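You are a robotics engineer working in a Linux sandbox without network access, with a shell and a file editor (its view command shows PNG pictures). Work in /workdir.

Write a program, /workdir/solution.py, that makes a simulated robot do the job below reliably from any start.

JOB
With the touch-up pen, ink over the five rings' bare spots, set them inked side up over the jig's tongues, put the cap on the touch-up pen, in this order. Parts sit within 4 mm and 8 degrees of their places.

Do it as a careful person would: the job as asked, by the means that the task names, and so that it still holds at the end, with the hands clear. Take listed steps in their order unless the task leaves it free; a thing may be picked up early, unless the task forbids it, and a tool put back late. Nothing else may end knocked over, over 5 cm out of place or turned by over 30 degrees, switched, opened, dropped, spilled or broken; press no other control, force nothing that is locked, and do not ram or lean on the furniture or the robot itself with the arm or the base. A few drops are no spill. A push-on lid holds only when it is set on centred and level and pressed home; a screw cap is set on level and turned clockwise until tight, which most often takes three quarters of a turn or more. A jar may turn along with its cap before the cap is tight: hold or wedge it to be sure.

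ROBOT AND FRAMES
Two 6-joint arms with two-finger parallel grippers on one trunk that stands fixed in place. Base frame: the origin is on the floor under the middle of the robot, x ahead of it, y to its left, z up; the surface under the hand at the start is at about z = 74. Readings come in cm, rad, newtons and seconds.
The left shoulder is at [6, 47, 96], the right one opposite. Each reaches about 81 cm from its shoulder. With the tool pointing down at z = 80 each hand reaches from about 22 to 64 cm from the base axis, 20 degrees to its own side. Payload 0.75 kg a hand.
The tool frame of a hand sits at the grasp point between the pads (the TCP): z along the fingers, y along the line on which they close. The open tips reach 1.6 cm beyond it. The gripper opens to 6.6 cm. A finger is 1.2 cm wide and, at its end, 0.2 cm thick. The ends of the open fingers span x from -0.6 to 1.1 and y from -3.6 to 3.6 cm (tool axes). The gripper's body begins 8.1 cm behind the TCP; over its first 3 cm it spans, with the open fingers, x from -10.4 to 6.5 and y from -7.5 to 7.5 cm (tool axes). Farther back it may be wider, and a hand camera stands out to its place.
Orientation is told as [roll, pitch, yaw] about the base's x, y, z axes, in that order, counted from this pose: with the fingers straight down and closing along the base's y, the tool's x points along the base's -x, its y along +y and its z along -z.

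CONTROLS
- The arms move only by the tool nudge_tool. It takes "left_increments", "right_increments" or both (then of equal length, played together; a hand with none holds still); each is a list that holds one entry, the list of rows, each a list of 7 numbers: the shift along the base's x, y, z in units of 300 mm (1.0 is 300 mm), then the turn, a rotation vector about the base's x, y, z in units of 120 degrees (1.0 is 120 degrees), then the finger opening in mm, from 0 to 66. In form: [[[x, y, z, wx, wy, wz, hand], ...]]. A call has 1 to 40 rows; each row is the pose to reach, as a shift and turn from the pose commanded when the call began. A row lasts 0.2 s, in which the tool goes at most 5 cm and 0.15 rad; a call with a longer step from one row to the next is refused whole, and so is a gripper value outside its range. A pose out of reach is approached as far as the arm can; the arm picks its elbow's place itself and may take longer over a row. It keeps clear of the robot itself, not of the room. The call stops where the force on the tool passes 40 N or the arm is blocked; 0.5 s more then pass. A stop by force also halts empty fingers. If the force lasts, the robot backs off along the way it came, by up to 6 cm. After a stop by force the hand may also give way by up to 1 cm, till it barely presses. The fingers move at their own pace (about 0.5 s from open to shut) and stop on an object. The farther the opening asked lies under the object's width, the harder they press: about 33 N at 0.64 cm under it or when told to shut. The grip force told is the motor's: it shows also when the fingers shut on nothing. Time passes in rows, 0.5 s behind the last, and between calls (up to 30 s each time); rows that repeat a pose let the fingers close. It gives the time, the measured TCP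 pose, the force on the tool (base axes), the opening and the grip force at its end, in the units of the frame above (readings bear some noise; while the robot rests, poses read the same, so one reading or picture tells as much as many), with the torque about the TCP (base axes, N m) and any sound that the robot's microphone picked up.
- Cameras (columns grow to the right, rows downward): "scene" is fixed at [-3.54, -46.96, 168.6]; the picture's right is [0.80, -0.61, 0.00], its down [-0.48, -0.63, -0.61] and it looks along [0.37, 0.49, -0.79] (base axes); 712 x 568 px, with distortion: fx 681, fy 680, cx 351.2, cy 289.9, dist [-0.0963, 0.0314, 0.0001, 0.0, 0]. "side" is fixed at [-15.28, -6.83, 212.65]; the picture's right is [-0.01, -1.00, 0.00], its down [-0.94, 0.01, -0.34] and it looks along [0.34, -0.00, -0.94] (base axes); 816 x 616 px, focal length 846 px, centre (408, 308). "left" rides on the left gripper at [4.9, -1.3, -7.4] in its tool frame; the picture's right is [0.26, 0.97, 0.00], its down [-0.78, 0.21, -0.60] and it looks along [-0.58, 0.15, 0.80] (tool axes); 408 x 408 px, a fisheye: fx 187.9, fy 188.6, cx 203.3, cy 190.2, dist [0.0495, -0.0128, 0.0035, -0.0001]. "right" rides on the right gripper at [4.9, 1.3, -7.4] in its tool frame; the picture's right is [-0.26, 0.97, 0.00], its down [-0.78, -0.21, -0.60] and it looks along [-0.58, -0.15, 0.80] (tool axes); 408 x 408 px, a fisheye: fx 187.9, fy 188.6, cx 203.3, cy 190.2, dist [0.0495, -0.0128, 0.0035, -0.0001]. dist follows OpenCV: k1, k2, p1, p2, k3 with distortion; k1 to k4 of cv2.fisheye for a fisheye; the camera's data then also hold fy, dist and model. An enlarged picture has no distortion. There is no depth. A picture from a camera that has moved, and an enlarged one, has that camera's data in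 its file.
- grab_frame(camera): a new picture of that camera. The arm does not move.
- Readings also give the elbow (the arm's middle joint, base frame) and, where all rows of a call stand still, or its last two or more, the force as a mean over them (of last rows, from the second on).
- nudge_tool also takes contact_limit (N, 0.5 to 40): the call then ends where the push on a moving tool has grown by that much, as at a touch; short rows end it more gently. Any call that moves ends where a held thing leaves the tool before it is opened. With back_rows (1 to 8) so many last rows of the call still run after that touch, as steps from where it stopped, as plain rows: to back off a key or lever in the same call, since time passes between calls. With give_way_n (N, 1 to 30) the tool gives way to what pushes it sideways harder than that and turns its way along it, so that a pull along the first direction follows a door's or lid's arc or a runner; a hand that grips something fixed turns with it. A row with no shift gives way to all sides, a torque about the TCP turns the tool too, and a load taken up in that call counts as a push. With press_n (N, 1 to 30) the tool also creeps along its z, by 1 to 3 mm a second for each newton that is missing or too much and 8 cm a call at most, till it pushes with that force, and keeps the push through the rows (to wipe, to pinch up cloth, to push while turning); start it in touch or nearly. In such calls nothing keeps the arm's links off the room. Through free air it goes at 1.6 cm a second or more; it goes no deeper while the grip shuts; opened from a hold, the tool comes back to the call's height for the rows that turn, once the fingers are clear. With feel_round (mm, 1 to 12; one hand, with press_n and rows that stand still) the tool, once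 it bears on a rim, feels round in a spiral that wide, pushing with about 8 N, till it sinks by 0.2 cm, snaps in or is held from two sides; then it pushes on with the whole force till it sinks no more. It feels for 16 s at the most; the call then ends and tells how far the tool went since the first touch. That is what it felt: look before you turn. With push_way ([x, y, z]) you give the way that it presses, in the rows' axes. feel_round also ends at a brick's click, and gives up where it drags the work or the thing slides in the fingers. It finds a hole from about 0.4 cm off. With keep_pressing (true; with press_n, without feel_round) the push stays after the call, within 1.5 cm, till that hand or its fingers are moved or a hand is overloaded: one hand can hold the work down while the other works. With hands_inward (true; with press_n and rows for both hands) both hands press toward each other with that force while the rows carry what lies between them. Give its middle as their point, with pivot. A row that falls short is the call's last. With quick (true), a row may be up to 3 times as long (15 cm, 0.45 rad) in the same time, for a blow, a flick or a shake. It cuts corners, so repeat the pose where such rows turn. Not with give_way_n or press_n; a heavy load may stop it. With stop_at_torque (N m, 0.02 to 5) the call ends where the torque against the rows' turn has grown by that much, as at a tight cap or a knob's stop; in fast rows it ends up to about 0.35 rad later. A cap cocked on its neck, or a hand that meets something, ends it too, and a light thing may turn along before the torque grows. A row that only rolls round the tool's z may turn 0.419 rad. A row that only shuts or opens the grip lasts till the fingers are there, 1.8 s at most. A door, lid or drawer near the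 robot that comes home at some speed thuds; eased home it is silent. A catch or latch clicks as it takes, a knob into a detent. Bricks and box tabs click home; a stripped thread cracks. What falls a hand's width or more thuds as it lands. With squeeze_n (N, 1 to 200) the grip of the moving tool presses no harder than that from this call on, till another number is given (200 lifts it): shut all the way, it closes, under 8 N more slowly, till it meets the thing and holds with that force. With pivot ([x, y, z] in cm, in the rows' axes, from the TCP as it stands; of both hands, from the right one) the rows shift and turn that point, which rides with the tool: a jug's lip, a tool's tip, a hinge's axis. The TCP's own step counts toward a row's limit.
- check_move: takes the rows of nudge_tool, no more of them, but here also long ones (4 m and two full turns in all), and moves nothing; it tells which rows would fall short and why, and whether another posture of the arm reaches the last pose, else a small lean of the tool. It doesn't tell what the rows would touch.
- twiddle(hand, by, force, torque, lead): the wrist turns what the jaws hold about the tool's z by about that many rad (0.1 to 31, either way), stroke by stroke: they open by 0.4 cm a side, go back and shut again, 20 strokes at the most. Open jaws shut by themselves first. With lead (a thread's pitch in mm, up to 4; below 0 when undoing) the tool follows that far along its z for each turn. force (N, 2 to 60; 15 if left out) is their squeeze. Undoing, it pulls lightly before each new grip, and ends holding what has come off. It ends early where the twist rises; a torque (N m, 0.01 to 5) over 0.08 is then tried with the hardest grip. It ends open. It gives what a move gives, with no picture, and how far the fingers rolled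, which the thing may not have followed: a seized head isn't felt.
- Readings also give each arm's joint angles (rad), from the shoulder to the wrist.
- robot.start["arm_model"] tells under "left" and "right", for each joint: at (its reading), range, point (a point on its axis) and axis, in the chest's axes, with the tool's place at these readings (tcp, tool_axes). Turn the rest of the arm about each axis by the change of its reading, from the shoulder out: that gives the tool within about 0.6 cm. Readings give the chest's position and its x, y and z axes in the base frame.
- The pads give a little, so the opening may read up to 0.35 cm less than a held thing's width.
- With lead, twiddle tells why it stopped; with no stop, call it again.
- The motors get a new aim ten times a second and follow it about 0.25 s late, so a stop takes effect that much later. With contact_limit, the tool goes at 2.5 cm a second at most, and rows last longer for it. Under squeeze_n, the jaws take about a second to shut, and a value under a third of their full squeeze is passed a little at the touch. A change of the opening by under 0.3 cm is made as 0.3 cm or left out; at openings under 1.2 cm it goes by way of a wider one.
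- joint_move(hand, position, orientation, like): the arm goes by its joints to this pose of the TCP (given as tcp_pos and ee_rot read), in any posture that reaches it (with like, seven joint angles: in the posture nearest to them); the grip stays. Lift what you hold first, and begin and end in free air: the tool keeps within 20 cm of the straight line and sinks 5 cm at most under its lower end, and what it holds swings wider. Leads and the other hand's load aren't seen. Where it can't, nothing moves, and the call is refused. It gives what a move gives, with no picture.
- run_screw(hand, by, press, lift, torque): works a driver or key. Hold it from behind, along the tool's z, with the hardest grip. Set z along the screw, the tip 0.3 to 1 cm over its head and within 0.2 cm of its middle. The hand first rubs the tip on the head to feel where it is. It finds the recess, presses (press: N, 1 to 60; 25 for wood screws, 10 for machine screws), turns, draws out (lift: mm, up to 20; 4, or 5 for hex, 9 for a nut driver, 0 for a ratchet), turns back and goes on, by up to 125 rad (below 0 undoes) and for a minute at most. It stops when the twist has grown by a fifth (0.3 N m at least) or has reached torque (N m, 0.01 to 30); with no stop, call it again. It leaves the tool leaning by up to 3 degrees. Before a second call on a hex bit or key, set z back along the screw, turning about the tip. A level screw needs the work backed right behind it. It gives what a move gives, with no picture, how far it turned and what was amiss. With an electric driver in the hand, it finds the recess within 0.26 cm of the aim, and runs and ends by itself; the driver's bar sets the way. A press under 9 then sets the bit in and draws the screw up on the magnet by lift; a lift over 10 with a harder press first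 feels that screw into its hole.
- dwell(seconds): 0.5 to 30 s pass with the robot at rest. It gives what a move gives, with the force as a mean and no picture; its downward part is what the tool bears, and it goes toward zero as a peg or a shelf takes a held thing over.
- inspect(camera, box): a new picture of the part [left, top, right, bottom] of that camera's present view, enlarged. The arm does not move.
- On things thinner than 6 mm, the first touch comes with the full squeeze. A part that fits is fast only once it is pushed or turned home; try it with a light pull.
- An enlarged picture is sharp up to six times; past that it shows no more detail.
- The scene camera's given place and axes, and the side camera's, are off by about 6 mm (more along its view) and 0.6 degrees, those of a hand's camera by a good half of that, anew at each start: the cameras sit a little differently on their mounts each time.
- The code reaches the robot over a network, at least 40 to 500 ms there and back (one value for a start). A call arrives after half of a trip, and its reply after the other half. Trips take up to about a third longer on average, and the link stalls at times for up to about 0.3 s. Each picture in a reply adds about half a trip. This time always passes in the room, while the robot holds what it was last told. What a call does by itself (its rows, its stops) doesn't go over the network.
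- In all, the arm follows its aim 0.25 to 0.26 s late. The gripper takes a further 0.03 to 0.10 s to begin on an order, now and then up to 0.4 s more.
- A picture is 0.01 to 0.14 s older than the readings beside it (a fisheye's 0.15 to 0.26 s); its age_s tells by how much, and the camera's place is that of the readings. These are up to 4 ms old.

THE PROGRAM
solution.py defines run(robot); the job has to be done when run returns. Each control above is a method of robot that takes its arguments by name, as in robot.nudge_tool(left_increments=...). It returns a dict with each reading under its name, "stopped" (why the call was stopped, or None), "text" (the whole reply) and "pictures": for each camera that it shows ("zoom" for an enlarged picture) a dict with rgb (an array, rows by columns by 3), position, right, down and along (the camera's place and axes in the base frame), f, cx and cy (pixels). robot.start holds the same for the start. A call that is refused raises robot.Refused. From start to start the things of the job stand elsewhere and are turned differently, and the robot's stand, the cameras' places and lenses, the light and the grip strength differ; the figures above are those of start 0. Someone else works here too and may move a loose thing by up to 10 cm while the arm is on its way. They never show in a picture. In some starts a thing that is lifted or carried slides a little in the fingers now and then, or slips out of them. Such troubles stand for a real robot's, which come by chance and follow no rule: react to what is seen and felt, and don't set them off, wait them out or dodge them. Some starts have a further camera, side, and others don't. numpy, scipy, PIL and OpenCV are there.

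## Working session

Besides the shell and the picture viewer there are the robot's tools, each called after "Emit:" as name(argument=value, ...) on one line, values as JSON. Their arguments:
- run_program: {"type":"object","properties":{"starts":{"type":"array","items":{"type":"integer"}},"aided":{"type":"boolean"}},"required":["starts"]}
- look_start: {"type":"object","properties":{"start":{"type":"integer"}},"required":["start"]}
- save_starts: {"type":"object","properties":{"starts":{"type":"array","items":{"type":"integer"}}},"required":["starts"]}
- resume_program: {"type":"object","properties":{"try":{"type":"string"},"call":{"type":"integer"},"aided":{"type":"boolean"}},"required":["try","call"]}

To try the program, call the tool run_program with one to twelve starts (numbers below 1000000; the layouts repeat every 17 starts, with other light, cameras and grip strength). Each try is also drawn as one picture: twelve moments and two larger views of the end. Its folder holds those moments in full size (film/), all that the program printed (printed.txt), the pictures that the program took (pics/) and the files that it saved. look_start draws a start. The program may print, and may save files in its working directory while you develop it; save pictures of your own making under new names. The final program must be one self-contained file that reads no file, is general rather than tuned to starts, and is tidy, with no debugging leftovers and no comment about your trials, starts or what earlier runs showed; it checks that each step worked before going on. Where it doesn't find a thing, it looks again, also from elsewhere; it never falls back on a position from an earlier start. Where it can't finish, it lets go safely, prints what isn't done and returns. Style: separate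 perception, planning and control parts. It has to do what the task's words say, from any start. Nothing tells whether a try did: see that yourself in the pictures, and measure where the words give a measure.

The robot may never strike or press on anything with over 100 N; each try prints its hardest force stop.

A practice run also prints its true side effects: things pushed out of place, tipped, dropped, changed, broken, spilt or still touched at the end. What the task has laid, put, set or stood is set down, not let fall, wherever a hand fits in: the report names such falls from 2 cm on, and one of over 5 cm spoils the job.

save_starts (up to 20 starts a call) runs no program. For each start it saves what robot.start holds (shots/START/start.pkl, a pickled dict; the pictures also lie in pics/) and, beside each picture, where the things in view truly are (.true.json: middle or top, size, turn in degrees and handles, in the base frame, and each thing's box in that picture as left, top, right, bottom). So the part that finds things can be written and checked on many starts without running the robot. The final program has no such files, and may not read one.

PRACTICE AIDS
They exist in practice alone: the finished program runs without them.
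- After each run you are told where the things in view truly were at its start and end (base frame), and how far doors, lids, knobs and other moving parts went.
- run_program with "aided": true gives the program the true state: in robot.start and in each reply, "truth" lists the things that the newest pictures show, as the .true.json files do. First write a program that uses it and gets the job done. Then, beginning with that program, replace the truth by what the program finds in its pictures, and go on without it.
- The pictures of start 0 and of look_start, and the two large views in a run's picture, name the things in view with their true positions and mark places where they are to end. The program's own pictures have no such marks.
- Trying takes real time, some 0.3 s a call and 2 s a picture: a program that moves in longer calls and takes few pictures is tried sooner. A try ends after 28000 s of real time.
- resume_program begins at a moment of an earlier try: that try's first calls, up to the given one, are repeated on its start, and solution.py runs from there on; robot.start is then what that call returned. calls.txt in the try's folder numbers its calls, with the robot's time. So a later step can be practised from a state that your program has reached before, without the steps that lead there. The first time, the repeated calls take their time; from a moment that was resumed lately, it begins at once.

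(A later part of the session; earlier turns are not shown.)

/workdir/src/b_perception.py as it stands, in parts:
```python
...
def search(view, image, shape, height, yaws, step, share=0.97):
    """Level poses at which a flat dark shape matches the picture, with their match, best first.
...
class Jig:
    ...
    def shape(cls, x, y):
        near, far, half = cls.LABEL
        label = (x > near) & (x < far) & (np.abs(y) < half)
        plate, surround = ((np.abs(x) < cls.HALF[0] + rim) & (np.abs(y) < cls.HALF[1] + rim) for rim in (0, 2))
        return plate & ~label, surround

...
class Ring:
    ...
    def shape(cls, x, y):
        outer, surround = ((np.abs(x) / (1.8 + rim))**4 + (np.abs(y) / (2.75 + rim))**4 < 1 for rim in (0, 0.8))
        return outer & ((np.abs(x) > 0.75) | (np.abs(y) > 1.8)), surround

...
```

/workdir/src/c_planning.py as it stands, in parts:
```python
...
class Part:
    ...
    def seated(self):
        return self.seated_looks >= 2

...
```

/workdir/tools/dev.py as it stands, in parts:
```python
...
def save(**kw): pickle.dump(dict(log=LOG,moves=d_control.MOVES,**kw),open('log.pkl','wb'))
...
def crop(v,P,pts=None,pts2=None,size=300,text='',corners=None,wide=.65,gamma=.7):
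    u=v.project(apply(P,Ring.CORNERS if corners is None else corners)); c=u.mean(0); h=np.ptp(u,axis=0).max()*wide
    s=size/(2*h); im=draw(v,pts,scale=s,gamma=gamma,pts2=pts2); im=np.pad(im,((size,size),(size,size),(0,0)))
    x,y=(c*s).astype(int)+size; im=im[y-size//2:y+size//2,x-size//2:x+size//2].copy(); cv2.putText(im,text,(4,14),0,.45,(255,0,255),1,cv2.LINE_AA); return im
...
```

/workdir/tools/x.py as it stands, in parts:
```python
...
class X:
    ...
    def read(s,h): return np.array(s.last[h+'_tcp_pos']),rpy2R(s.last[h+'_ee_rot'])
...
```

Emit:
run_program(starts=[3000,3001,3002,3003,3004,3005,3006,3007,3008,3009,3010,3011], aided=false)

```text
start 3000: the program ran to its end; ended at 965 s after 748 calls; force stops 0; side effects: none; picture: runs/070_start3000/film.png
truly, at the start (base frame, cm): touch-up pen middle [25.8, -18.6, 81.7], turned -90.0 degrees; drying jig middle [43.4, 14.0, 75.5], turned -90.0 degrees; coated ring middle [30.7, 39.4, 74.2], turned -125.0 degrees; coated ring middle [28.7, 32.6, 74.2], turned -2.0 degrees; coated ring middle [27.8, 14.7, 74.2], turned -93.0 degrees; coated ring middle [43.7, -16.9, 74.2], turned -144.0 degrees; coated ring middle [25.8, 1.1, 74.2], turned -172.0 degrees; pen cap middle [26.0, -12.4, 76.5], turned -90.0 degrees; pen holder middle [26.0, -15.3, 77.3], turned -90.0 degrees; drying leaflet middle [64.7, 11.7, 87.3], turned -75.0 degrees
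truly, at the end (base frame, cm): touch-up pen middle [25.8, -18.5, 82.6], turned -94.0 degrees; drying jig middle [43.4, 14.0, 75.5], turned -90.0 degrees; coated ring middle [43.7, 29.2, 76.0], turned -89.0 degrees; coated ring middle [43.7, 21.5, 76.0], turned -90.0 degrees; coated ring middle [43.6, 14.0, 76.0], turned -90.0 degrees; coated ring middle [43.7, 6.4, 76.0], turned -90.0 degrees; coated ring middle [43.6, -1.2, 76.0], turned -90.0 degrees; ring bundle middle [39.6, -54.0, 76.1], turned -75.0 degrees; tray left inner wall middle [37.6, -66.7, 74.1], turned to 0.0 degrees (shut 90.0, open 0.0); tray left wall top middle [37.6, -69.5, 74.1], turned to 0.0 degrees (shut 90.0, open 0.0); tray left front ear middle [28.5, -72.2, 74.1], turned to 0.0 degrees (shut 90.0, open 0.0); tray left outer wall middle [37.6, -72.3, 74.1], turned to 0.0 degrees (shut 90.0, open 0.0); raw d-ring middle [37.5, 84.5, 76.6], turned -90.0 degrees; pen cap middle [25.9, -18.5, 76.7], turned -90.0 degrees; raw rectangle ring middle [41.8, 84.5, 76.5], turned -90.0 degrees; pen holder middle [25.9, -15.4, 77.3], turned -91.0 degrees
truly, parts that move: tray left inner wall turns from 90 (shut) to 0 (open) degrees: 0 at the start, 0 to 0 on the way, 0 at the end; tray left wall top turns from 90 (shut) to 0 (open) degrees: 0 at the start, 0 to 0 on the way, 0 at the end; tray left front ear turns from 90 (shut) to 0 (open) degrees: 0 at the start, 0 to 0 on the way, 0 at the end; tray left outer wall turns from 90 (shut) to 0 (open) degrees: 0 at the start, 0 to 0 on the way, 0 at the end; tray left back ear turns from 90 (shut) to 0 (open) degrees: 0 at the start, 0 to 0 on the way, 0 at the end; tray front wall turns from 90 (shut) to 0 (open) degrees: 0 at the start, 0 to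 0 on the way, 0 at the end
Trying again: a ring is not where it was.
Done.

start 3001: the program ran to its end; ended at 852 s after 780 calls; force stops 0; side effects: none; picture: runs/070_start3001/film.png
truly, at the start (base frame, cm): touch-up pen middle [51.4, -29.2, 81.7], turned -83.0 degrees; drying jig middle [58.4, 4.0, 75.5], turned -90.0 degrees; coated ring middle [50.3, 31.6, 74.2], turned 134.0 degrees; coated ring middle [35.1, -8.3, 74.2], turned 23.0 degrees; coated ring middle [47.7, 16.5, 74.2], turned -54.0 degrees; coated ring middle [38.6, -18.7, 74.2], turned 105.0 degrees; coated ring middle [45.1, -9.3, 74.2], turned 59.0 degrees; pen cap middle [50.8, -23.1, 76.5], turned -83.0 degrees; pen holder middle [51.1, -25.9, 77.3], turned -83.0 degrees
truly, at the end (base frame, cm): touch-up pen middle [51.4, -29.2, 82.6], turned -78.0 degrees; drying jig middle [58.4, 4.0, 75.5], turned -90.0 degrees; coated ring middle [58.6, 19.2, 76.0], turned -90.0 degrees; coated ring middle [58.7, 11.5, 76.0], turned -88.0 degrees; coated ring middle [58.6, 4.0, 76.0], turned -91.0 degrees; coated ring middle [58.6, -3.6, 76.0], turned -90.0 degrees; coated ring middle [58.6, -11.2, 76.0], turned -90.0 degrees; ring bundle middle [54.6, -64.0, 76.1], turned -75.0 degrees; raw rectangle ring middle [48.2, 74.5, 76.5], turned -90.0 degrees; pen cap middle [51.4, -29.2, 76.7], turned -85.0 degrees; raw d-ring middle [52.5, 74.5, 76.6], turned -90.0 degrees; pen holder middle [51.1, -26.1, 77.3], turned -85.0 degrees; tray left front ear middle [43.5, -82.2, 74.1], turned to 0.0 degrees (shut 90.0, open 0.0)
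truly, parts that move: tray left front ear turns from 90 (shut) to 0 (open) degrees: 0 at the start, 0 to 0 on the way, 0 at the end
Done.

start 3002: the program ran to its end; ended at 954 s after 800 calls; force stops 0; side effects: none; picture: runs/070_start3002/film.png
truly, at the start (base frame, cm): touch-up pen middle [42.2, -25.1, 81.7], turned -81.0 degrees; drying jig middle [48.4, 14.0, 75.5], turned -90.0 degrees; coated ring middle [34.1, 3.8, 74.2], turned 169.0 degrees; coated ring middle [38.0, 38.9, 74.2], turned 90.0 degrees; coated ring middle [30.3, -9.1, 74.2], turned 121.0 degrees; coated ring middle [39.6, -5.5, 74.2], turned 42.0 degrees; coated ring middle [29.7, 21.6, 74.2], turned 126.0 degrees; pen cap middle [41.3, -19.0, 76.5], turned -81.0 degrees; pen holder middle [41.8, -21.9, 77.3], turned -81.0 degrees; ring bundle middle [44.7, -54.0, 76.1], turned -75.0 degrees; drying leaflet middle [75.4, 16.8, 87.3], turned -86.0 degrees
truly, at the end (base frame, cm): touch-up pen middle [42.2, -25.0, 82.6], turned -79.0 degrees; drying jig middle [48.4, 14.0, 75.5], turned -90.0 degrees; coated ring middle [48.7, 29.2, 76.0], turned -90.0 degrees; coated ring middle [48.7, 21.6, 76.0], turned -90.0 degrees; coated ring middle [48.6, 14.0, 76.0], turned -90.0 degrees; coated ring middle [48.7, 6.4, 76.0], turned -90.0 degrees; coated ring middle [48.6, -1.2, 76.0], turned -90.0 degrees; ring bundle middle [44.7, -54.0, 76.1], turned -75.0 degrees; tray left inner wall middle [42.6, -66.7, 74.1], turned to 0.0 degrees (shut 90.0, open 0.0); tray left front ear middle [33.5, -72.2, 74.1], turned to 0.0 degrees (shut 90.0, open 0.0); tray left wall top middle [42.6, -69.5, 74.1], turned to 0.0 degrees (shut 90.0, open 0.0); tray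 left outer wall middle [42.6, -72.3, 74.1], turned to 0.0 degrees (shut 90.0, open 0.0); pen cap middle [42.2, -25.0, 76.6], turned -84.0 degrees; pen holder middle [41.7, -21.9, 77.3], turned -82.0 degrees; tray left back ear middle [51.7, -72.2, 74.1], turned to 0.0 degrees (shut 90.0, open 0.0); tray front wall middle [33.4, -85.0, 74.1], turned to 0.0 degrees (shut 90.0, open 0.0)
truly, parts that move: tray left inner wall turns from 90 (shut) to 0 (open) degrees: 0 at the start, 0 to 0 on the way, 0 at the end; tray left front ear turns from 90 (shut) to 0 (open) degrees: 0 at the start, 0 to 0 on the way, 0 at the end; tray left wall top turns from 90 (shut) to 0 (open) degrees: 0 at the start, 0 to 0 on the way, 0 at the end; tray left outer wall turns from 90 (shut) to 0 (open) degrees: 0 at the start, 0 to 0 on the way, 0 at the end; tray left back ear turns from 90 (shut) to 0 (open) degrees: 0 at the start, 0 to 0 on the way, 0 at the end; tray front wall turns from 90 (shut) to 0 (open) degrees: 0 at the start, 0 to 0 on the way, 0 at the end
Done.

start 3003: the program ran to its end; ended at 1110 s after 949 calls; force stops 0; side effects: none; picture: runs/070_start3003/film.png
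truly, at the start (base frame, cm): touch-up pen middle [37.8, -6.3, 81.7], turned -60.0 degrees; drying jig middle [43.4, 24.0, 75.5], turned -90.0 degrees; coated ring middle [29.3, 30.8, 74.2], turned 21.0 degrees; coated ring middle [32.2, 44.4, 74.2], turned 129.0 degrees; coated ring middle [23.0, 13.7, 74.2], turned 171.0 degrees; coated ring middle [31.0, 15.4, 74.2], turned -158.0 degrees; coated ring middle [48.4, -16.0, 74.2], turned -161.0 degrees; pen holder middle [36.2, -3.4, 77.3], turned -60.0 degrees; pen cap middle [34.8, -0.9, 76.5], turned -60.0 degrees; drying leaflet middle [67.5, 22.9, 87.3], turned -84.0 degrees; lot basket middle [69.6, -18.0, 77.5], turned -86.0 degrees; ring bundle middle [39.7, -44.0, 76.1], turned -75.0 degrees
truly, at the end (base frame, cm): touch-up pen middle [37.7, -6.1, 82.6], turned -58.0 degrees; drying jig middle [43.4, 24.0, 75.5], turned -90.0 degrees; coated ring middle [43.6, 39.2, 76.0], turned -90.0 degrees; coated ring middle [43.7, 31.6, 76.0], turned -90.0 degrees; coated ring middle [43.7, 24.0, 76.0], turned -89.0 degrees; coated ring middle [43.7, 16.4, 76.0], turned -90.0 degrees; coated ring middle [43.7, 8.8, 76.0], turned -90.0 degrees; ring bundle middle [39.7, -44.0, 76.1], turned -75.0 degrees; tray left inner wall middle [37.6, -56.7, 74.1], turned to 0.0 degrees (shut 90.0, open 0.0); tray left front ear middle [28.5, -62.2, 74.1], turned to 0.0 degrees (shut 90.0, open 0.0); tray left wall top middle [37.6, -59.5, 74.1], turned to 0.0 degrees (shut 90.0, open 0.0); tray left outer wall middle [37.6, -62.3, 74.1], turned to 0.0 degrees (shut 90.0, open 0.0); tray left back ear middle [46.7, -62.2, 74.1], turned to 0.0 degrees (shut 90.0, open 0.0); tray front wall middle [28.4, -75.0, 74.1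], turned to 0.0 degrees (shut 90.0, open 0.0); tray middle [37.6, -75.0, 74.1], turned -90.0 degrees; tray back wall middle [46.8, -75.0, 74.1], turned to -0.0 degrees (shut 90.0, open 0.0)
truly, parts that move: tray left inner wall turns from 90 (shut) to 0 (open) degrees: 0 at the start, 0 to 0 on the way, 0 at the end; tray left front ear turns from 90 (shut) to 0 (open) degrees: 0 at the start, 0 to 0 on the way, 0 at the end; tray left wall top turns from 90 (shut) to 0 (open) degrees: 0 at the start, 0 to 0 on the way, 0 at the end; tray left outer wall turns from 90 (shut) to 0 (open) degrees: 0 at the start, 0 to 0 on the way, 0 at the end; tray left back ear turns from 90 (shut) to 0 (open) degrees: 0 at the start, 0 to 0 on the way, 0 at the end; tray front wall turns from 90 (shut) to 0 (open) degrees: 0 at the start, 0 to 0 on the way, 0 at the end; tray back wall turns from 90 (shut) to 0 (open) degrees: -0 at the start, -0 to -0 on the way, -0 at the end
Trying again: the pen does not reach a ring.
Done.

start 3004: the program ran to its end; ended at 1354 s after 1020 calls; force stops 0; side effects: none; picture: runs/070_start3004/film.png
truly, at the start (base frame, cm): touch-up pen middle [32.3, -20.3, 81.7], turned -63.0 degrees; drying jig middle [48.4, 14.0, 75.5], turned -90.0 degrees; coated ring middle [34.5, 24.2, 74.2], turned -153.0 degrees; coated ring middle [38.9, 5.2, 74.2], turned 80.0 degrees; coated ring middle [25.0, 19.1, 74.2], turned 94.0 degrees; coated ring middle [31.2, 2.7, 74.2], turned -28.0 degrees; coated ring middle [56.7, -11.4, 74.2], turned -53.0 degrees; pen cap middle [29.6, -14.7, 76.5], turned -63.0 degrees; pen holder middle [30.9, -17.3, 77.3], turned -63.0 degrees; drying leaflet middle [71.0, 22.3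, 87.3], turned -78.0 degrees
truly, at the end (base frame, cm): touch-up pen middle [32.3, -20.0, 82.6], turned -49.0 degrees; drying jig middle [48.4, 14.0, 75.5], turned -90.0 degrees; coated ring middle [48.7, 29.2, 76.0], turned -90.0 degrees; coated ring middle [48.7, 21.5, 76.0], turned -90.0 degrees; coated ring middle [48.7, 14.0, 76.0], turned -91.0 degrees; coated ring middle [48.6, 6.4, 76.0], turned -90.0 degrees; coated ring middle [48.6, -1.2, 76.0], turned -90.0 degrees; ring bundle middle [44.7, -54.0, 76.1], turned -75.0 degrees; tray left inner wall middle [42.6, -66.7, 74.1], turned to 0.0 degrees (shut 90.0, open 0.0); tray left front ear middle [33.5, -72.2, 74.1], turned to 0.0 degrees (shut 90.0, open 0.0); tray left wall top middle [42.6, -69.5, 74.1], turned to 0.0 degrees (shut 90.0, open 0.0); tray left outer wall middle [42.6, -72.3, 74.1], turned to 0.0 degrees (shut 90.0, open 0.0); pen cap middle [32.3, -20.0, 76.7], turned -63.0 degrees; tray left back ear middle [51.7, -72.2, 74.1], turned to 0.0 degrees (shut 90.0, open 0.0); pen holder middle [30.8, -17.2, 77.3], turned -63.0 degrees; raw slider middle [33.9, 84.5, 76.5], turned -90.0 degrees
truly, parts that move: tray left inner wall turns from 90 (shut) to 0 (open) degrees: 0 at the start, 0 to 0 on the way, 0 at the end; tray left front ear turns from 90 (shut) to 0 (open) degrees: 0 at the start, 0 to 0 on the way, 0 at the end; tray left wall top turns from 90 (shut) to 0 (open) degrees: 0 at the start, 0 to 0 on the way, 0 at the end; tray left outer wall turns from 90 (shut) to 0 (open) degrees: 0 at the start, 0 to 0 on the way, 0 at the end; tray left back ear turns from 90 (shut) to 0 (open) degrees: 0 at the start, 0 to 0 on the way, 0 at the end; tray front wall turns from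 90 (shut) to 0 (open) degrees: 0 at the start, 0 to 0 on the way, 0 at the end
Trying again: the left arm was stopped: stopped in row 12 (left hand): the held thing left the tool; the commanded pose is now the measured one.
Trying again: the right arm was stopped: stopped in row 5 (right hand): the held thing left the tool; the commanded pose is now the measured one.
Trying again: the right arm was stopped: stopped in row 13 (right hand): the held thing left the tool; the commanded pose is now the measured one.
Trying again: the left arm was stopped: stopped in row 1 (left hand): the held thing left the tool; the commanded pose is now the measured one.
Done.

start 3005: the program ran to its end; ended at 895 s after 855 calls; force stops 0; side effects: none; picture: runs/070_start3005/film.png
truly, at the start (base frame, cm): touch-up pen middle [49.4, -8.2, 81.7], turned -73.0 degrees; drying jig middle [53.4, 24.0, 75.5], turned -90.0 degrees; coated ring middle [44.0, 36.9, 74.2], turned 70.0 degrees; coated ring middle [42.5, 8.8, 74.2], turned -10.0 degrees; coated ring middle [45.6, 16.4, 74.2], turned -68.0 degrees; coated ring middle [33.1, 15.0, 74.2], turned 106.0 degrees; coated ring middle [33.9, 1.4, 74.2], turned -49.0 degrees; pen holder middle [48.6, -5.0, 77.3], turned -73.0 degrees; pen cap middle [47.7, -2.2, 76.5], turned -73.0 degrees; drying leaflet middle [80.2, 22.0, 87.3], turned -87.0 degrees
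truly, at the end (base frame, cm): touch-up pen middle [49.5, -8.1, 82.6], turned -84.0 degrees; drying jig middle [53.4, 24.0, 75.5], turned -90.0 degrees; coated ring middle [53.7, 39.2, 76.0], turned -91.0 degrees; coated ring middle [53.6, 31.6, 76.0], turned -90.0 degrees; coated ring middle [53.6, 24.0, 76.0], turned -90.0 degrees; coated ring middle [53.7, 16.3, 76.0], turned -90.0 degrees; coated ring middle [53.6, 8.8, 76.0], turned -90.0 degrees; tray left front ear middle [38.5, -62.2, 74.1], turned to 0.0 degrees (shut 90.0, open 0.0); tray left inner wall middle [47.6, -56.7, 74.1], turned to 0.0 degrees (shut 90.0, open 0.0); tray left wall top middle [47.6, -59.5, 74.1], turned to 0.0 degrees (shut 90.0, open 0.0); tray left outer wall middle [47.6, -62.3, 74.1], turned to 0.0 degrees (shut 90.0, open 0.0); tray front wall middle [38.4, -75.0, 74.1], turned to 0.0 degrees (shut 90.0, open 0.0); tray left back ear middle [56.6, -62.2, 74.1], turned to 0.0 degrees (shut 90.0, open 0.0); tray middle [47.6, -75.0, 74.1], turned -90.0 degrees
truly, parts that move: tray left front ear turns from 90 (shut) to 0 (open) degrees: 0 at the start, 0 to 0 on the way, 0 at the end; tray left inner wall turns from 90 (shut) to 0 (open) degrees: 0 at the start, 0 to 0 on the way, 0 at the end; tray left wall top turns from 90 (shut) to 0 (open) degrees: 0 at the start, 0 to 0 on the way, 0 at the end; tray left outer wall turns from 90 (shut) to 0 (open) degrees: 0 at the start, 0 to 0 on the way, 0 at the end; tray front wall turns from 90 (shut) to 0 (open) degrees: 0 at the start, 0 to 0 on the way, 0 at the end; tray left back ear turns from 90 (shut) to 0 (open) degrees: 0 at the start, 0 to 0 on the way, 0 at the end
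Done.

start 3006: the program ran to its end; ended at 906 s after 781 calls; force stops 0; side effects: none; picture: runs/070_start3006/film.png
truly, at the start (base frame, cm): touch-up pen middle [38.0, -17.9, 81.7], turned -108.0 degrees; drying jig middle [53.4, 14.0, 75.5], turned -90.0 degrees; coated ring middle [34.5, 7.0, 74.2], turned 133.0 degrees; coated ring middle [44.3, 48.8, 74.2], turned -6.0 degrees; coated ring middle [44.3, 13.6, 74.2], turned 138.0 degrees; coated ring middle [41.8, -1.2, 74.2], turned 14.0 degrees; coated ring middle [41.3, -28.3, 74.2], turned -47.0 degrees; pen holder middle [39.1, -14.8, 77.3], turned -108.0 degrees; pen cap middle [40.0, -12.1, 76.5], turned -108.0 degrees
truly, at the end (base frame, cm): touch-up pen middle [38.1, -17.6, 82.6], turned -113.0 degrees; drying jig middle [53.4, 14.0, 75.5], turned -90.0 degrees; coated ring middle [53.7, 29.1, 76.0], turned -90.0 degrees; coated ring middle [53.6, 21.5, 76.0], turned -90.0 degrees; coated ring middle [53.7, 14.0, 76.0], turned -90.0 degrees; coated ring middle [53.6, 6.4, 76.0], turned -90.0 degrees; coated ring middle [53.7, -1.2, 76.0], turned -91.0 degrees; ring bundle middle [49.6, -54.0, 76.1], turned -75.0 degrees; tray left front ear middle [38.5, -72.2, 74.1], turned to 0.0 degrees (shut 90.0, open 0.0); tray left inner wall middle [47.6, -66.7, 74.1], turned to 0.0 degrees (shut 90.0, open 0.0); tray left wall top middle [47.6, -69.5, 74.1], turned to 0.0 degrees (shut 90.0, open 0.0); tray left outer wall middle [47.6, -72.3, 74.1], turned to 0.0 degrees (shut 90.0, open 0.0)
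truly, parts that move: tray left front ear turns from 90 (shut) to 0 (open) degrees: 0 at the start, 0 to 0 on the way, 0 at the end; tray left inner wall turns from 90 (shut) to 0 (open) degrees: 0 at the start, 0 to 0 on the way, 0 at the end; tray left wall top turns from 90 (shut) to 0 (open) degrees: 0 at the start, 0 to 0 on the way, 0 at the end; tray left outer wall turns from 90 (shut) to 0 (open) degrees: 0 at the start, 0 to 0 on the way, 0 at the end; tray left back ear turns from 90 (shut) to 0 (open) degrees: 0 at the start, 0 to 0 on the way, 0 at the end
Done.

start 3007: the program ran to its end; ended at 897 s after 784 calls; force stops 0; side effects: none; picture: runs/070_start3007/film.png
truly, at the start (base frame, cm): touch-up pen middle [37.7, -33.6, 81.7], turned -90.0 degrees; drying jig middle [53.3, -1.0, 75.5], turned -90.0 degrees; coated ring middle [39.9, 5.7, 74.2], turned 176.0 degrees; coated ring middle [32.0, 1.2, 74.2], turned -149.0 degrees; coated ring middle [57.8, 24.5, 74.2], turned -65.0 degrees; coated ring middle [44.0, -4.6, 74.2], turned -92.0 degrees; coated ring middle [42.1, -17.2, 74.2], turned -169.0 degrees; pen holder middle [37.8, -30.3, 77.3], turned -90.0 degrees; pen cap middle [37.8, -27.5, 76.5], turned -90.0 degrees
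truly, at the end (base frame, cm): touch-up pen middle [38.0, -33.5, 82.6], turned -89.0 degrees; drying jig middle [53.3, -1.0, 75.5], turned -90.0 degrees; coated ring middle [53.7, 14.2, 76.0], turned -90.0 degrees; coated ring middle [53.6, 6.6, 76.0], turned -90.0 degrees; coated ring middle [53.6, -1.0, 76.0], turned -90.0 degrees; coated ring middle [53.6, -8.6, 76.0], turned -91.0 degrees; coated ring middle [53.6, -16.2, 76.0], turned -90.0 degrees; pen cap middle [38.0, -33.5, 76.6], turned -89.0 degrees; raw slider middle [38.9, 69.5, 76.5], turned -90.0 degrees; pen holder middle [37.9, -30.4, 77.3], turned -89.0 degrees; raw rectangle ring middle [43.2, 69.5, 76.5], turned -90.0 degrees; raw d-ring middle [47.5, 69.5, 76.6], turned -90.0 degrees; ring bundle middle [49.6, -69.0, 76.1], turned -75.0 degrees; casting holder middle [49.6, 69.5, 74.8], turned -90.0 degrees; raw rectangle ring middle [51.8, 69.5, 76.5], turned -90.0 degrees; raw slider middle [56.1, 69.5, 76.5], turned -90.0 degrees
Done.

start 3008: the program ran to its end; ended at 1081 s after 882 calls; force stops 0; side effects: none; picture: runs/070_start3008/film.png
truly, at the start (base frame, cm): touch-up pen middle [48.2, -31.7, 81.7], turned -67.0 degrees; drying jig middle [53.4, -1.0, 75.5], turned -90.0 degrees; coated ring middle [45.9, 29.0, 74.2], turned -78.0 degrees; coated ring middle [33.0, -15.4, 74.2], turned 16.0 degrees; coated ring middle [38.0, -3.4, 74.2], turned 112.0 degrees; coated ring middle [40.7, 13.3, 74.2], turned 111.0 degrees; coated ring middle [37.2, -36.7, 74.2], turned -99.0 degrees; pen holder middle [47.0, -28.7, 77.3], turned -67.0 degrees; pen cap middle [45.9, -26.0, 76.5], turned -67.0 degrees
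truly, at the end (base frame, cm): touch-up pen middle [48.1, -31.4, 82.6], turned -75.0 degrees; drying jig middle [53.4, -1.0, 75.5], turned -90.0 degrees; coated ring middle [53.6, 14.2, 76.0], turned -90.0 degrees; coated ring middle [53.7, 6.6, 76.0], turned -90.0 degrees; coated ring middle [53.6, -1.0, 76.0], turned -90.0 degrees; coated ring middle [53.6, -8.5, 76.0], turned -91.0 degrees; coated ring middle [53.6, -16.2, 76.0], turned -90.0 degrees; raw slider middle [38.9, 69.5, 76.5], turned -90.0 degrees; raw rectangle ring middle [43.2, 69.5, 76.5], turned -90.0 degrees; raw d-ring middle [47.5, 69.5, 76.6], turned -90.0 degrees; ring bundle middle [49.7, -69.0, 76.1], turned -75.0 degrees; pen cap middle [48.2, -31.3, 76.7], turned -65.0 degrees; pen holder middle [46.9, -28.5, 77.3], turned -66.0 degrees; casting holder middle [49.6, 69.5, 74.8], turned -90.0 degrees; raw rectangle ring middle [51.8, 69.5, 76.5], turned -90.0 degrees; raw slider middle [56.1, 69.5, 76.5], turned -90.0 degrees
Trying again: a ring is not where it was.
Done.

start 3009: the program ran to its end; ended at 880 s after 768 calls; force stops 0; side effects: none; picture: runs/070_start3009/film.png
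truly, at the start (base frame, cm): touch-up pen middle [40.3, -33.3, 81.7], turned -101.0 degrees; drying jig middle [43.4, 4.0, 75.5], turned -90.0 degrees; coated ring middle [32.3, 22.8, 74.2], turned -115.0 degrees; coated ring middle [33.3, -17.9, 74.2], turned -4.0 degrees; coated ring middle [33.6, 5.6, 74.2], turned 152.0 degrees; coated ring middle [26.1, -3.2, 74.2], turned -51.0 degrees; coated ring middle [26.0, -19.6, 74.2], turned -13.0 degrees; pen holder middle [41.1, -30.1, 77.3], turned -101.0 degrees; pen cap middle [41.6, -27.2, 76.5], turned -101.0 degrees; drying leaflet middle [65.4, 16.4, 87.3], turned -97.0 degrees
truly, at the end (base frame, cm): touch-up pen middle [40.6, -33.0, 82.6], turned -101.0 degrees; drying jig middle [43.4, 4.0, 75.5], turned -90.0 degrees; coated ring middle [43.6, 19.2, 76.0], turned -90.0 degrees; coated ring middle [43.7, 11.6, 76.0], turned -91.0 degrees; coated ring middle [43.7, 4.0, 76.0], turned -90.0 degrees; coated ring middle [43.6, -3.6, 76.0], turned -90.0 degrees; coated ring middle [43.7, -11.2, 76.0], turned -90.0 degrees; ring bundle middle [39.7, -64.0, 76.1], turned -75.0 degrees; pen cap middle [40.6, -33.0, 76.7], turned -102.0 degrees; pen holder middle [41.1, -30.0, 77.3], turned -101.0 degrees; casting holder middle [39.6, 74.5, 74.8], turned -90.0 degrees; tray left inner wall middle [37.6, -76.7, 74.1], turned to 0.0 degrees (shut 90.0, open 0.0); tray left wall top middle [37.6, -79.5, 74.1], turned to 0.0 degrees (shut 90.0, open 0.0); tray left front ear middle [28.5, -82.2, 74.1], turned to 0.0 degrees (shut 90.0, open 0.0); tray left outer wall middle [37.6, -82.3, 74.1], turned to 0.0 degrees (shut 90.0, open 0.0)
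truly, parts that move: tray left inner wall turns from 90 (shut) to 0 (open) degrees: 0 at the start, 0 to 0 on the way, 0 at the end; tray left wall top turns from 90 (shut) to 0 (open) degrees: 0 at the start, 0 to 0 on the way, 0 at the end; tray left front ear turns from 90 (shut) to 0 (open) degrees: 0 at the start, 0 to 0 on the way, 0 at the end; tray left outer wall turns from 90 (shut) to 0 (open) degrees: 0 at the start, 0 to 0 on the way, 0 at the end
Trying again: a ring did not go down over its tongue.
Done.

start 3010: the program ran to its end; ended at 914 s after 762 calls; force stops 0; side effects: none; picture: runs/070_start3010/film.png
truly, at the start (base frame, cm): touch-up pen middle [30.6, -14.6, 81.7], turned -74.0 degrees; drying jig middle [48.4, 19.0, 75.5], turned -90.0 degrees; coated ring middle [30.6, 39.1, 74.2], turned -63.0 degrees; coated ring middle [41.0, 45.7, 74.2], turned 62.0 degrees; coated ring middle [38.5, 22.6, 74.2], turned -70.0 degrees; coated ring middle [27.0, 9.7, 74.2], turned 57.0 degrees; coated ring middle [41.7, 4.4, 74.2], turned 115.0 degrees; pen holder middle [29.8, -11.4, 77.3], turned -74.0 degrees; pen cap middle [29.0, -8.6, 76.5], turned -74.0 degrees
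truly, at the end (base frame, cm): touch-up pen middle [30.6, -14.3, 82.6], turned -76.0 degrees; drying jig middle [48.4, 19.0, 75.5], turned -90.0 degrees; coated ring middle [48.7, 34.2, 76.0], turned -90.0 degrees; coated ring middle [48.7, 26.5, 76.0], turned -90.0 degrees; coated ring middle [48.6, 19.0, 76.0], turned -90.0 degrees; coated ring middle [48.7, 11.4, 76.0], turned -90.0 degrees; coated ring middle [48.7, 3.8, 76.0], turned -90.0 degrees; ring bundle middle [44.7, -49.0, 76.1], turned -75.0 degrees; tray left front ear middle [33.5, -67.2, 74.1], turned to 0.0 degrees (shut 90.0, open 0.0); tray left inner wall middle [42.6, -61.7, 74.1], turned to 0.0 degrees (shut 90.0, open 0.0); tray left wall top middle [42.6, -64.5, 74.1], turned to 0.0 degrees (shut 90.0, open 0.0); tray left outer wall middle [42.6, -67.3, 74.1], turned to 0.0 degrees (shut 90.0, open 0.0); tray front wall middle [33.4, -80.0, 74.1], turned to 0.0 degrees (shut 90.0, open 0.0); tray left back ear middle [51.7, -67.2, 74.1], turned to 0.0 degrees (shut 90.0, open 0.0); tray middle [42.6, -80.0, 74.1], turned -90.0 degrees
truly, parts that move: tray left front ear turns from 90 (shut) to 0 (open) degrees: 0 at the start, 0 to 0 on the way, 0 at the end; tray left inner wall turns from 90 (shut) to 0 (open) degrees: 0 at the start, 0 to 0 on the way, 0 at the end; tray left wall top turns from 90 (shut) to 0 (open) degrees: 0 at the start, 0 to 0 on the way, 0 at the end; tray left outer wall turns from 90 (shut) to 0 (open) degrees: 0 at the start, 0 to 0 on the way, 0 at the end; tray left back ear turns from 90 (shut) to 0 (open) degrees: 0 at the start, 0 to 0 on the way, 0 at the end; tray front wall turns from 90 (shut) to 0 (open) degrees: 0 at the start, 0 to 0 on the way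, 0 at the end
Done.

start 3011: the program ran to its end; ended at 995 s after 857 calls; force stops 0; side effects: none; picture: runs/070_start3011/film.png
truly, at the start (base frame, cm): touch-up pen middle [46.7, -18.7, 81.7], turned -72.0 degrees; drying jig middle [48.4, 14.0, 75.5], turned -90.0 degrees; coated ring middle [40.5, 16.0, 74.2], turned 164.0 degrees; coated ring middle [38.7, 2.5, 74.2], turned -115.0 degrees; coated ring middle [31.6, -15.1, 74.2], turned 29.0 degrees; coated ring middle [30.7, 24.1, 74.2], turned -61.0 degrees; coated ring middle [27.2, -4.2, 74.2], turned -124.0 degrees; pen holder middle [45.8, -15.6, 77.3], turned -72.0 degrees; pen cap middle [44.9, -12.8, 76.5], turned -72.0 degrees; drying leaflet middle [72.5, 8.8, 87.3], turned -94.0 degrees
truly, at the end (base frame, cm): touch-up pen middle [46.7, -18.5, 82.6], turned -70.0 degrees; drying jig middle [48.4, 14.0, 75.5], turned -90.0 degrees; coated ring middle [48.7, 29.2, 76.0], turned -90.0 degrees; coated ring middle [48.6, 21.6, 76.0], turned -90.0 degrees; coated ring middle [48.7, 14.0, 76.0], turned -91.0 degrees; coated ring middle [48.6, 6.4, 76.0], turned -90.0 degrees; coated ring middle [48.6, -1.2, 76.0], turned -90.0 degrees; ring bundle middle [44.7, -54.0, 76.1], turned -75.0 degrees; tray left inner wall middle [42.6, -66.7, 74.1], turned to 0.0 degrees (shut 90.0, open 0.0); tray left front ear middle [33.5, -72.2, 74.1], turned to 0.0 degrees (shut 90.0, open 0.0); tray left wall top middle [42.6, -69.5, 74.1], turned to 0.0 degrees (shut 90.0, open 0.0); tray left outer wall middle [42.6, -72.3, 74.1], turned to 0.0 degrees (shut 90.0, open 0.0); raw slider middle [33.9, 84.5, 76.5], turned -90.0 degrees; tray left back ear middle [51.7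, -72.2, 74.1], turned to 0.0 degrees (shut 90.0, open 0.0); raw rectangle ring middle [38.2, 84.5, 76.5], turned -90.0 degrees; raw d-ring middle [42.5, 84.5, 76.6], turned -90.0 degrees
truly, parts that move: tray left inner wall turns from 90 (shut) to 0 (open) degrees: 0 at the start, 0 to 0 on the way, 0 at the end; tray left front ear turns from 90 (shut) to 0 (open) degrees: 0 at the start, 0 to 0 on the way, 0 at the end; tray left wall top turns from 90 (shut) to 0 (open) degrees: 0 at the start, 0 to 0 on the way, 0 at the end; tray left outer wall turns from 90 (shut) to 0 (open) degrees: 0 at the start, 0 to 0 on the way, 0 at the end; tray left back ear turns from 90 (shut) to 0 (open) degrees: 0 at the start, 0 to 0 on the way, 0 at the end; tray front wall turns from 90 (shut) to 0 (open) degrees: 0 at the start, 0 to 0 on the way, 0 at the end
Done.
```

```bash
cd /workdir; cat > tools/seated.py <<'E'
import sys,glob,os
from PIL import Image,ImageDraw
import numpy as np
def five(d):
    fs=sorted(glob.glob(d+'/pics/*_zoom.png'),key=lambda f:int(os.path.basename(f).split('_')[0]))
    out=[]
    for f in fs[::-1]:
        a=np.array(Image.open(f).convert('RGB')).astype(int); h=a.shape[0]
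        c=a[h//4:3*h//4,h//4:3*h//4]
        wood=((a[...,0]-a[...,2])>45).mean()
        if ((c[...,2]-c[...,0])>12).mean()>0.25 and wood<0.08: out.append(f)
        if len(out)==5: break
    return out[::-1]
ds=sorted(sum([glob.glob(f'/workdir/runs/{p}*') for p in sys.argv[1:]],[]))
S=150; o=Image.new('RGB',(10*S+8,S*((len(ds)+1)//2)),(255,255,255))
for i,d in enumerate(ds):
    for k,f in enumerate(five(d)):
        im=Image.open(f).convert('RGB'); h=im.width
        im=im.crop((int(.23*h),int(.25*h),int(.77*h),int(.79*h))).resize((S,S),Image.LANCZOS)
        if k==0: ImageDraw.Draw(im).text((2,2),d.split('start')[1],fill=(255,0,255))
        o.paste(im,((i%2)*(5*S+8)+k*S,i//2*S))
o.save('/tmp/m.png')
E
python tools/seated.py 070
```

```text
(no output)
```

View /tmp/m.png

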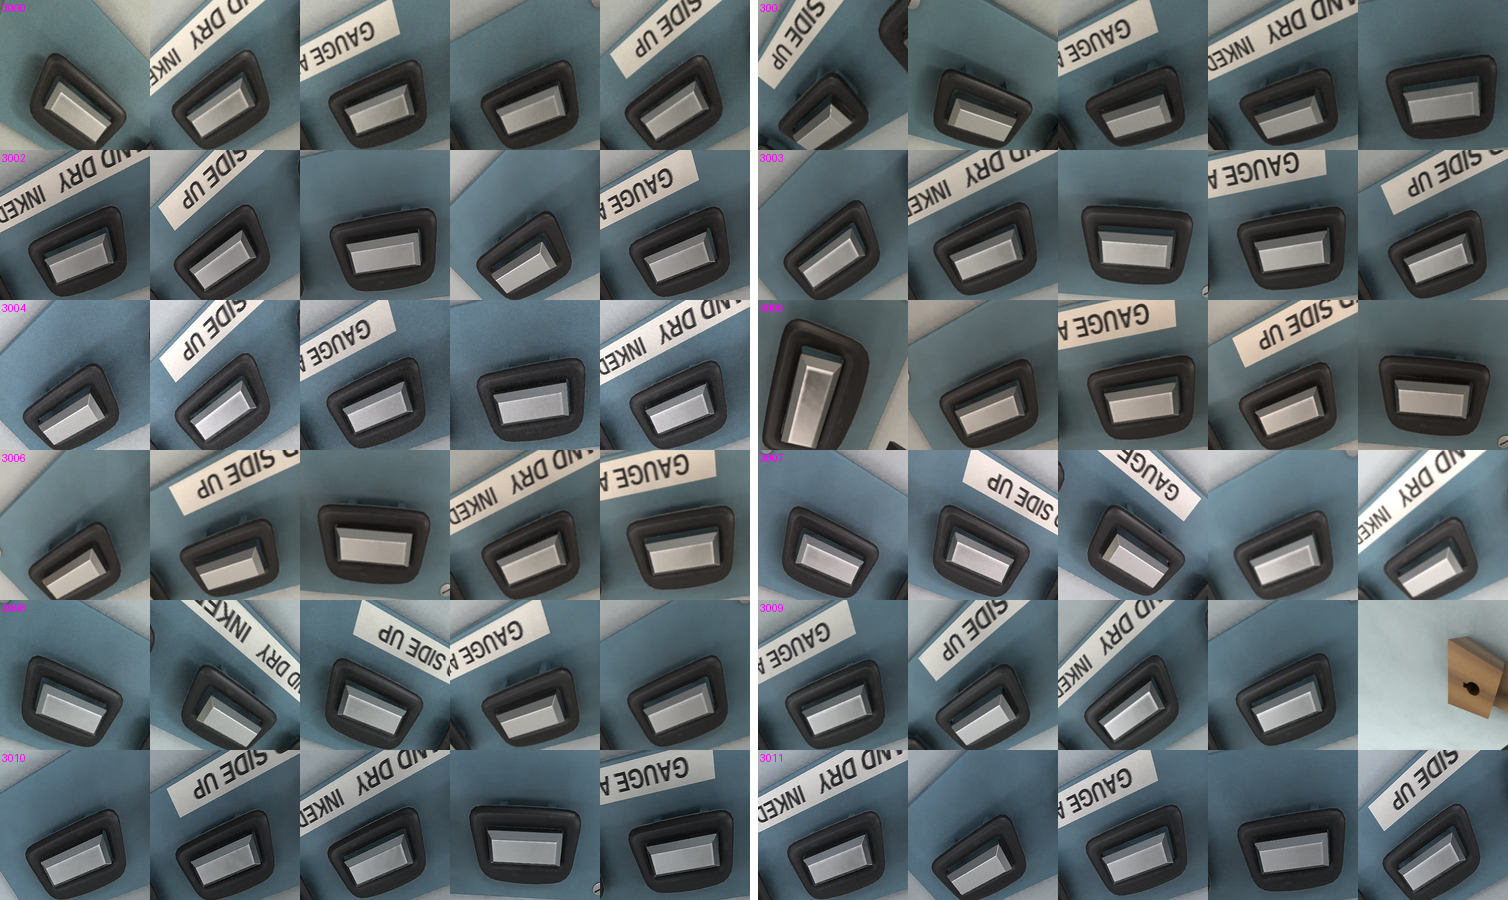

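```bash
cd /workdir; python - <<'E'
import sys,glob,os
sys.argv=['x','070_start3009']
exec(open('tools/seated.py').read().split('ds=')[0].replace('len(out)==5','len(out)==6'))
fs=five('runs/070_start3009')[:1]; print(fs)
o=Image.new('RGB',(1280,400+300),(255,255,255))
o.paste(Image.open(fs[0]).convert('RGB').resize((300,300)),(0,0))
f=Image.open('runs/070_start3004/film.png').convert('RGB'); print(f.size)
o.paste(f.crop((0,600,1280,1000)),(0,300))
o.save('/tmp/m.png')
E
grep -n -i -E "stop|left the|joint_move" runs/070_start3004/calls.txt | cut -c1-150; grep -c . runs/070_start3004/calls.txt
```

```text
['runs/070_start3009/pics/688_zoom.png']
(1280, 1000)
1:1 0.8 s joint_move
2:2 1.7 s joint_move
621:621 790.4 s joint_move
668:668 868.4 s joint_move
715:715 948.1 s joint_move
832:832 1140.9 s joint_move
1020
```

View /tmp/m.png

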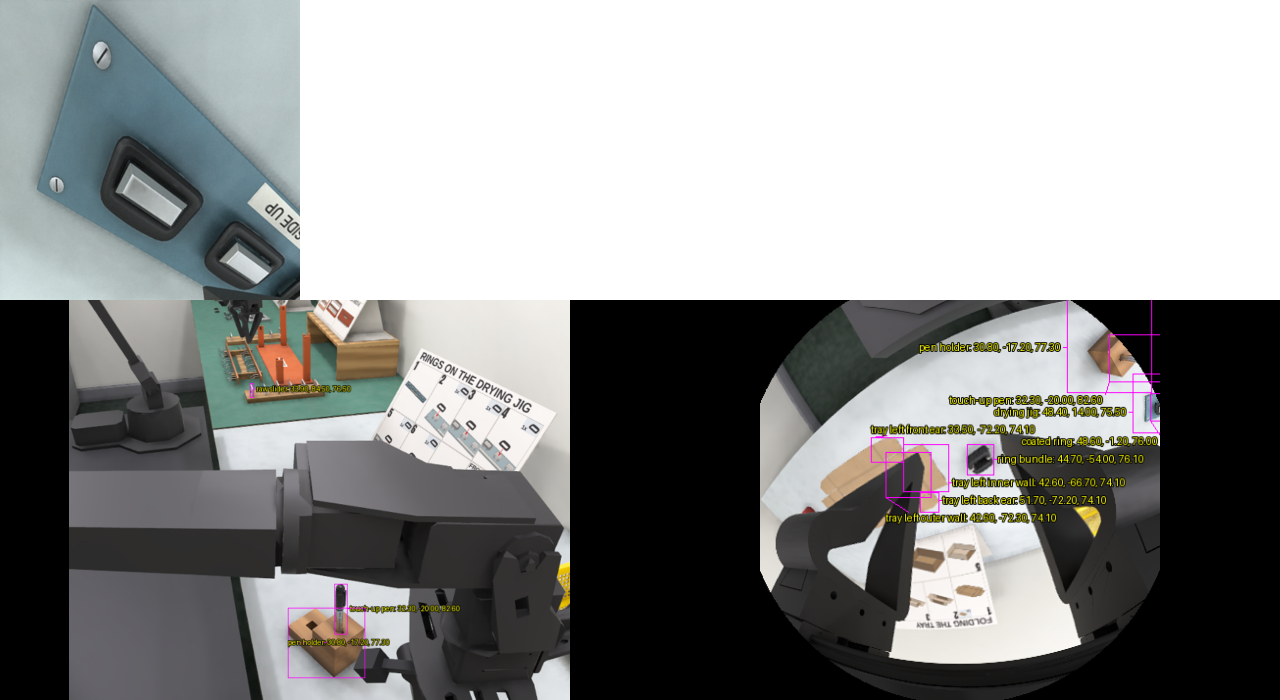

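```bash
cd /workdir; python - <<'E'
import glob,os
from PIL import Image,ImageDraw
d='runs/070_start3004'
calls=[l.split() for l in open(d+'/calls.txt')]
pc=[(int(c[0]),c[1]) for c in calls if c[3] in('inspect','grab_frame')]
fs=sorted([f for f in glob.glob(d+'/pics/*.png') if not os.path.basename(f).startswith('000')],key=lambda f:int(os.path.basename(f).split('_')[0]))
print(len(pc),len(fs))
S=210;o=Image.new('RGB',(6*S,4*S))
for r,n in enumerate((621,668,715,832)):
    k=max(i for i,(c,_) in enumerate(pc) if c<n)
    for j in range(6):
        im=Image.open(fs[k-1+j]).convert('RGB').resize((S,S)); ImageDraw.Draw(im).text((2,2),'%d %s'%pc[k-1+j],fill=(255,0,255)); o.paste(im,(j*S,r*S))
    print([(c[0],c[1],c[3][:5]) for c in calls[n-8:n]])
o.save('/tmp/m.png')
E
```

```text
208 208
[('614', '780.0', 'nudge'), ('615', '781.0', 'nudge'), ('616', '782.8', 'nudge'), ('617', '784.5', 'nudge'), ('618', '784.6', 'inspe'), ('619', '788.2', 'nudge'), ('620', '789.5', 'nudge'), ('621', '790.4', 'joint')]
[('661', '859.2', 'nudge'), ('662', '860.1', 'nudge'), ('663', '861.9', 'nudge'), ('664', '863.8', 'nudge'), ('665', '864.0', 'inspe'), ('666', '866.2', 'nudge'), ('667', '867.5', 'nudge'), ('668', '868.4', 'joint')]
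[('708', '936.7', 'nudge'), ('709', '938.6', 'nudge'), ('710', '940.5', 'nudge'), ('711', '940.7', 'inspe'), ('712', '944.8', 'nudge'), ('713', '946.0', 'nudge'), ('714', '947.3', 'nudge'), ('715', '948.1', 'joint')]
[('825', '1132.5', 'nudge'), ('826', '1134.3', 'nudge'), ('827', '1136.0', 'nudge'), ('828', '1136.2', 'inspe'), ('829', '1137.1', 'nudge'), ('830', '1138.3', 'nudge'), ('831', '1140.0', 'nudge'), ('832', '1140.9', 'joint')]
```

View /tmp/m.png

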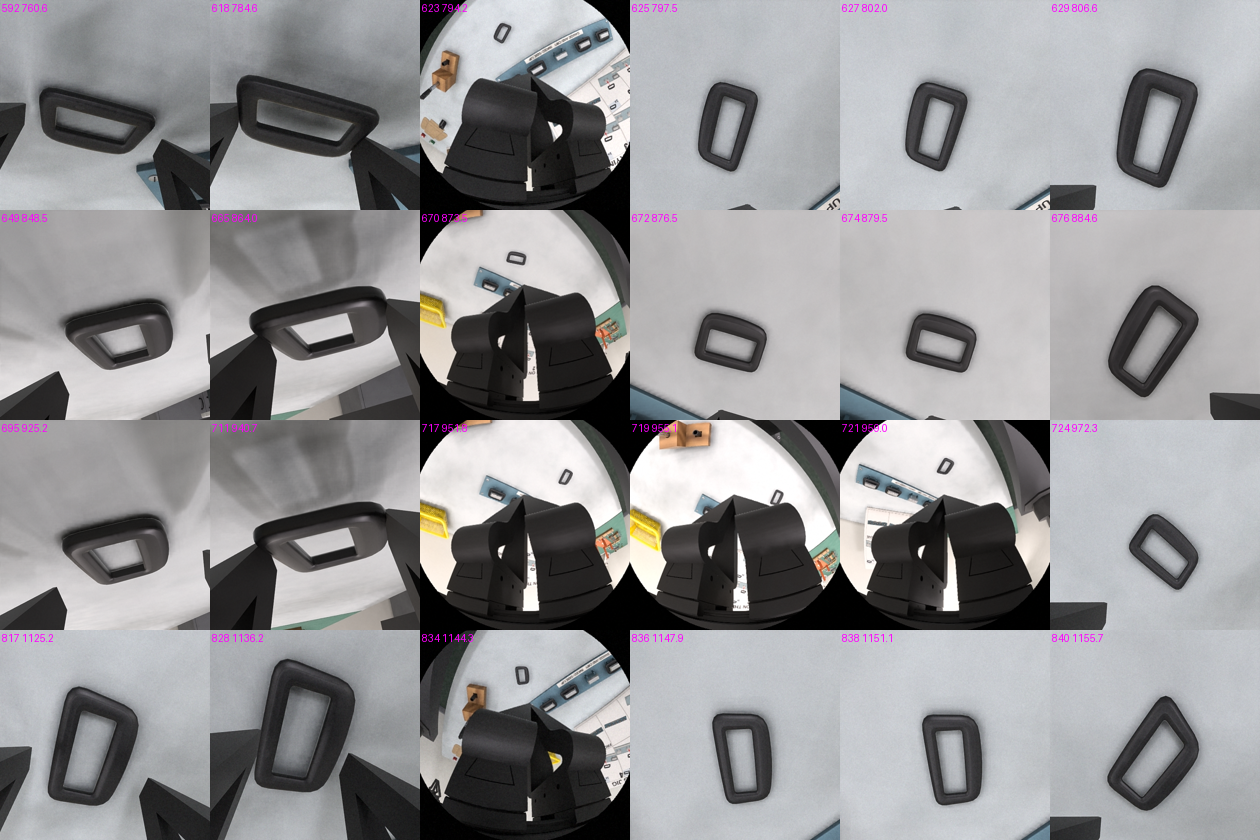

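```bash
cd /workdir; python - <<'E'
import glob,re,collections
use=collections.Counter(); slip=collections.defaultdict(list); moved=collections.defaultdict(list)
import numpy as np
for f in sorted(glob.glob('runs/0[4-6]*/notes.txt')):
    if int(f[5:8])<50: continue
    g=None; held=0
    for l in open(f):
        m=re.match(r'  plan \d (left|right) (\d+)',l)
        if m: g=int(m[2]); use[g]+=1; held=0
        elif l.startswith('STEP') and 'deliver' not in l and 'fetch' not in l: g=None
        elif l.startswith('  held') and g is not None:
            held+=1
            v=[float(x) for x in re.search(r'\[(.*)\]',l)[1].split()]
            if held==2: moved[g].append(np.linalg.norm(v[3:]))
            if held==1: moved[g,'first'].append(np.linalg.norm(v[3:]))
        elif 'left the tool' in l and l.startswith('TROUBLE') and g is not None: slip[g].append(f[5:-10]); g=None
for g in sorted(use): print(g,'q',g//6,(-12,0,15,28,38,47)[g%6],use[g],slip[g],'first %.1f/%.1f'%(np.median(moved[g,'first'] or [0]),max(moved[g,'first'] or [0])),'carry %.1f/%.1f'%(np.median(moved[g] or [0]),max(moved[g] or [0])))
E
```

```text
1 q 0 0 9 ['059_start17'] first 0.5/1.0 carry 0.1/0.2
2 q 0 15 33 [] first 0.5/1.7 carry 0.2/0.9
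3 q 0 28 25 ['065_start112'] first 0.5/1.9 carry 0.2/1.8
4 q 0 38 10 [] first 0.5/1.3 carry 0.4/1.8
5 q 0 47 2 [] first 1.0/1.5 carry 1.3/2.2
6 q 1 -12 9 [] first 0.4/0.6 carry 0.3/1.5
7 q 1 0 61 [] first 0.4/1.0 carry 0.2/0.8
8 q 1 15 14 [] first 0.3/2.7 carry 0.4/3.7
9 q 1 28 6 [] first 0.6/0.9 carry 0.4/0.4
10 q 1 38 2 [] first 0.6/0.7 carry 0.7/0.8
12 q 2 -12 1 [] first 0.3/0.3 carry 0.1/0.1
13 q 2 0 10 [] first 0.4/0.9 carry 0.1/1.0
15 q 2 28 4 ['059_start17'] first 0.6/0.8 carry 0.2/0.2
16 q 2 38 1 [] first 1.1/1.1 carry 0.2/0.2
18 q 3 -12 10 [] first 0.4/1.7 carry 0.1/0.9
19 q 3 0 51 [] first 0.4/1.3 carry 0.2/0.9
20 q 3 15 24 [] first 0.4/1.2 carry 0.2/1.1
21 q 3 28 7 [] first 0.4/1.0 carry 0.2/0.2
```

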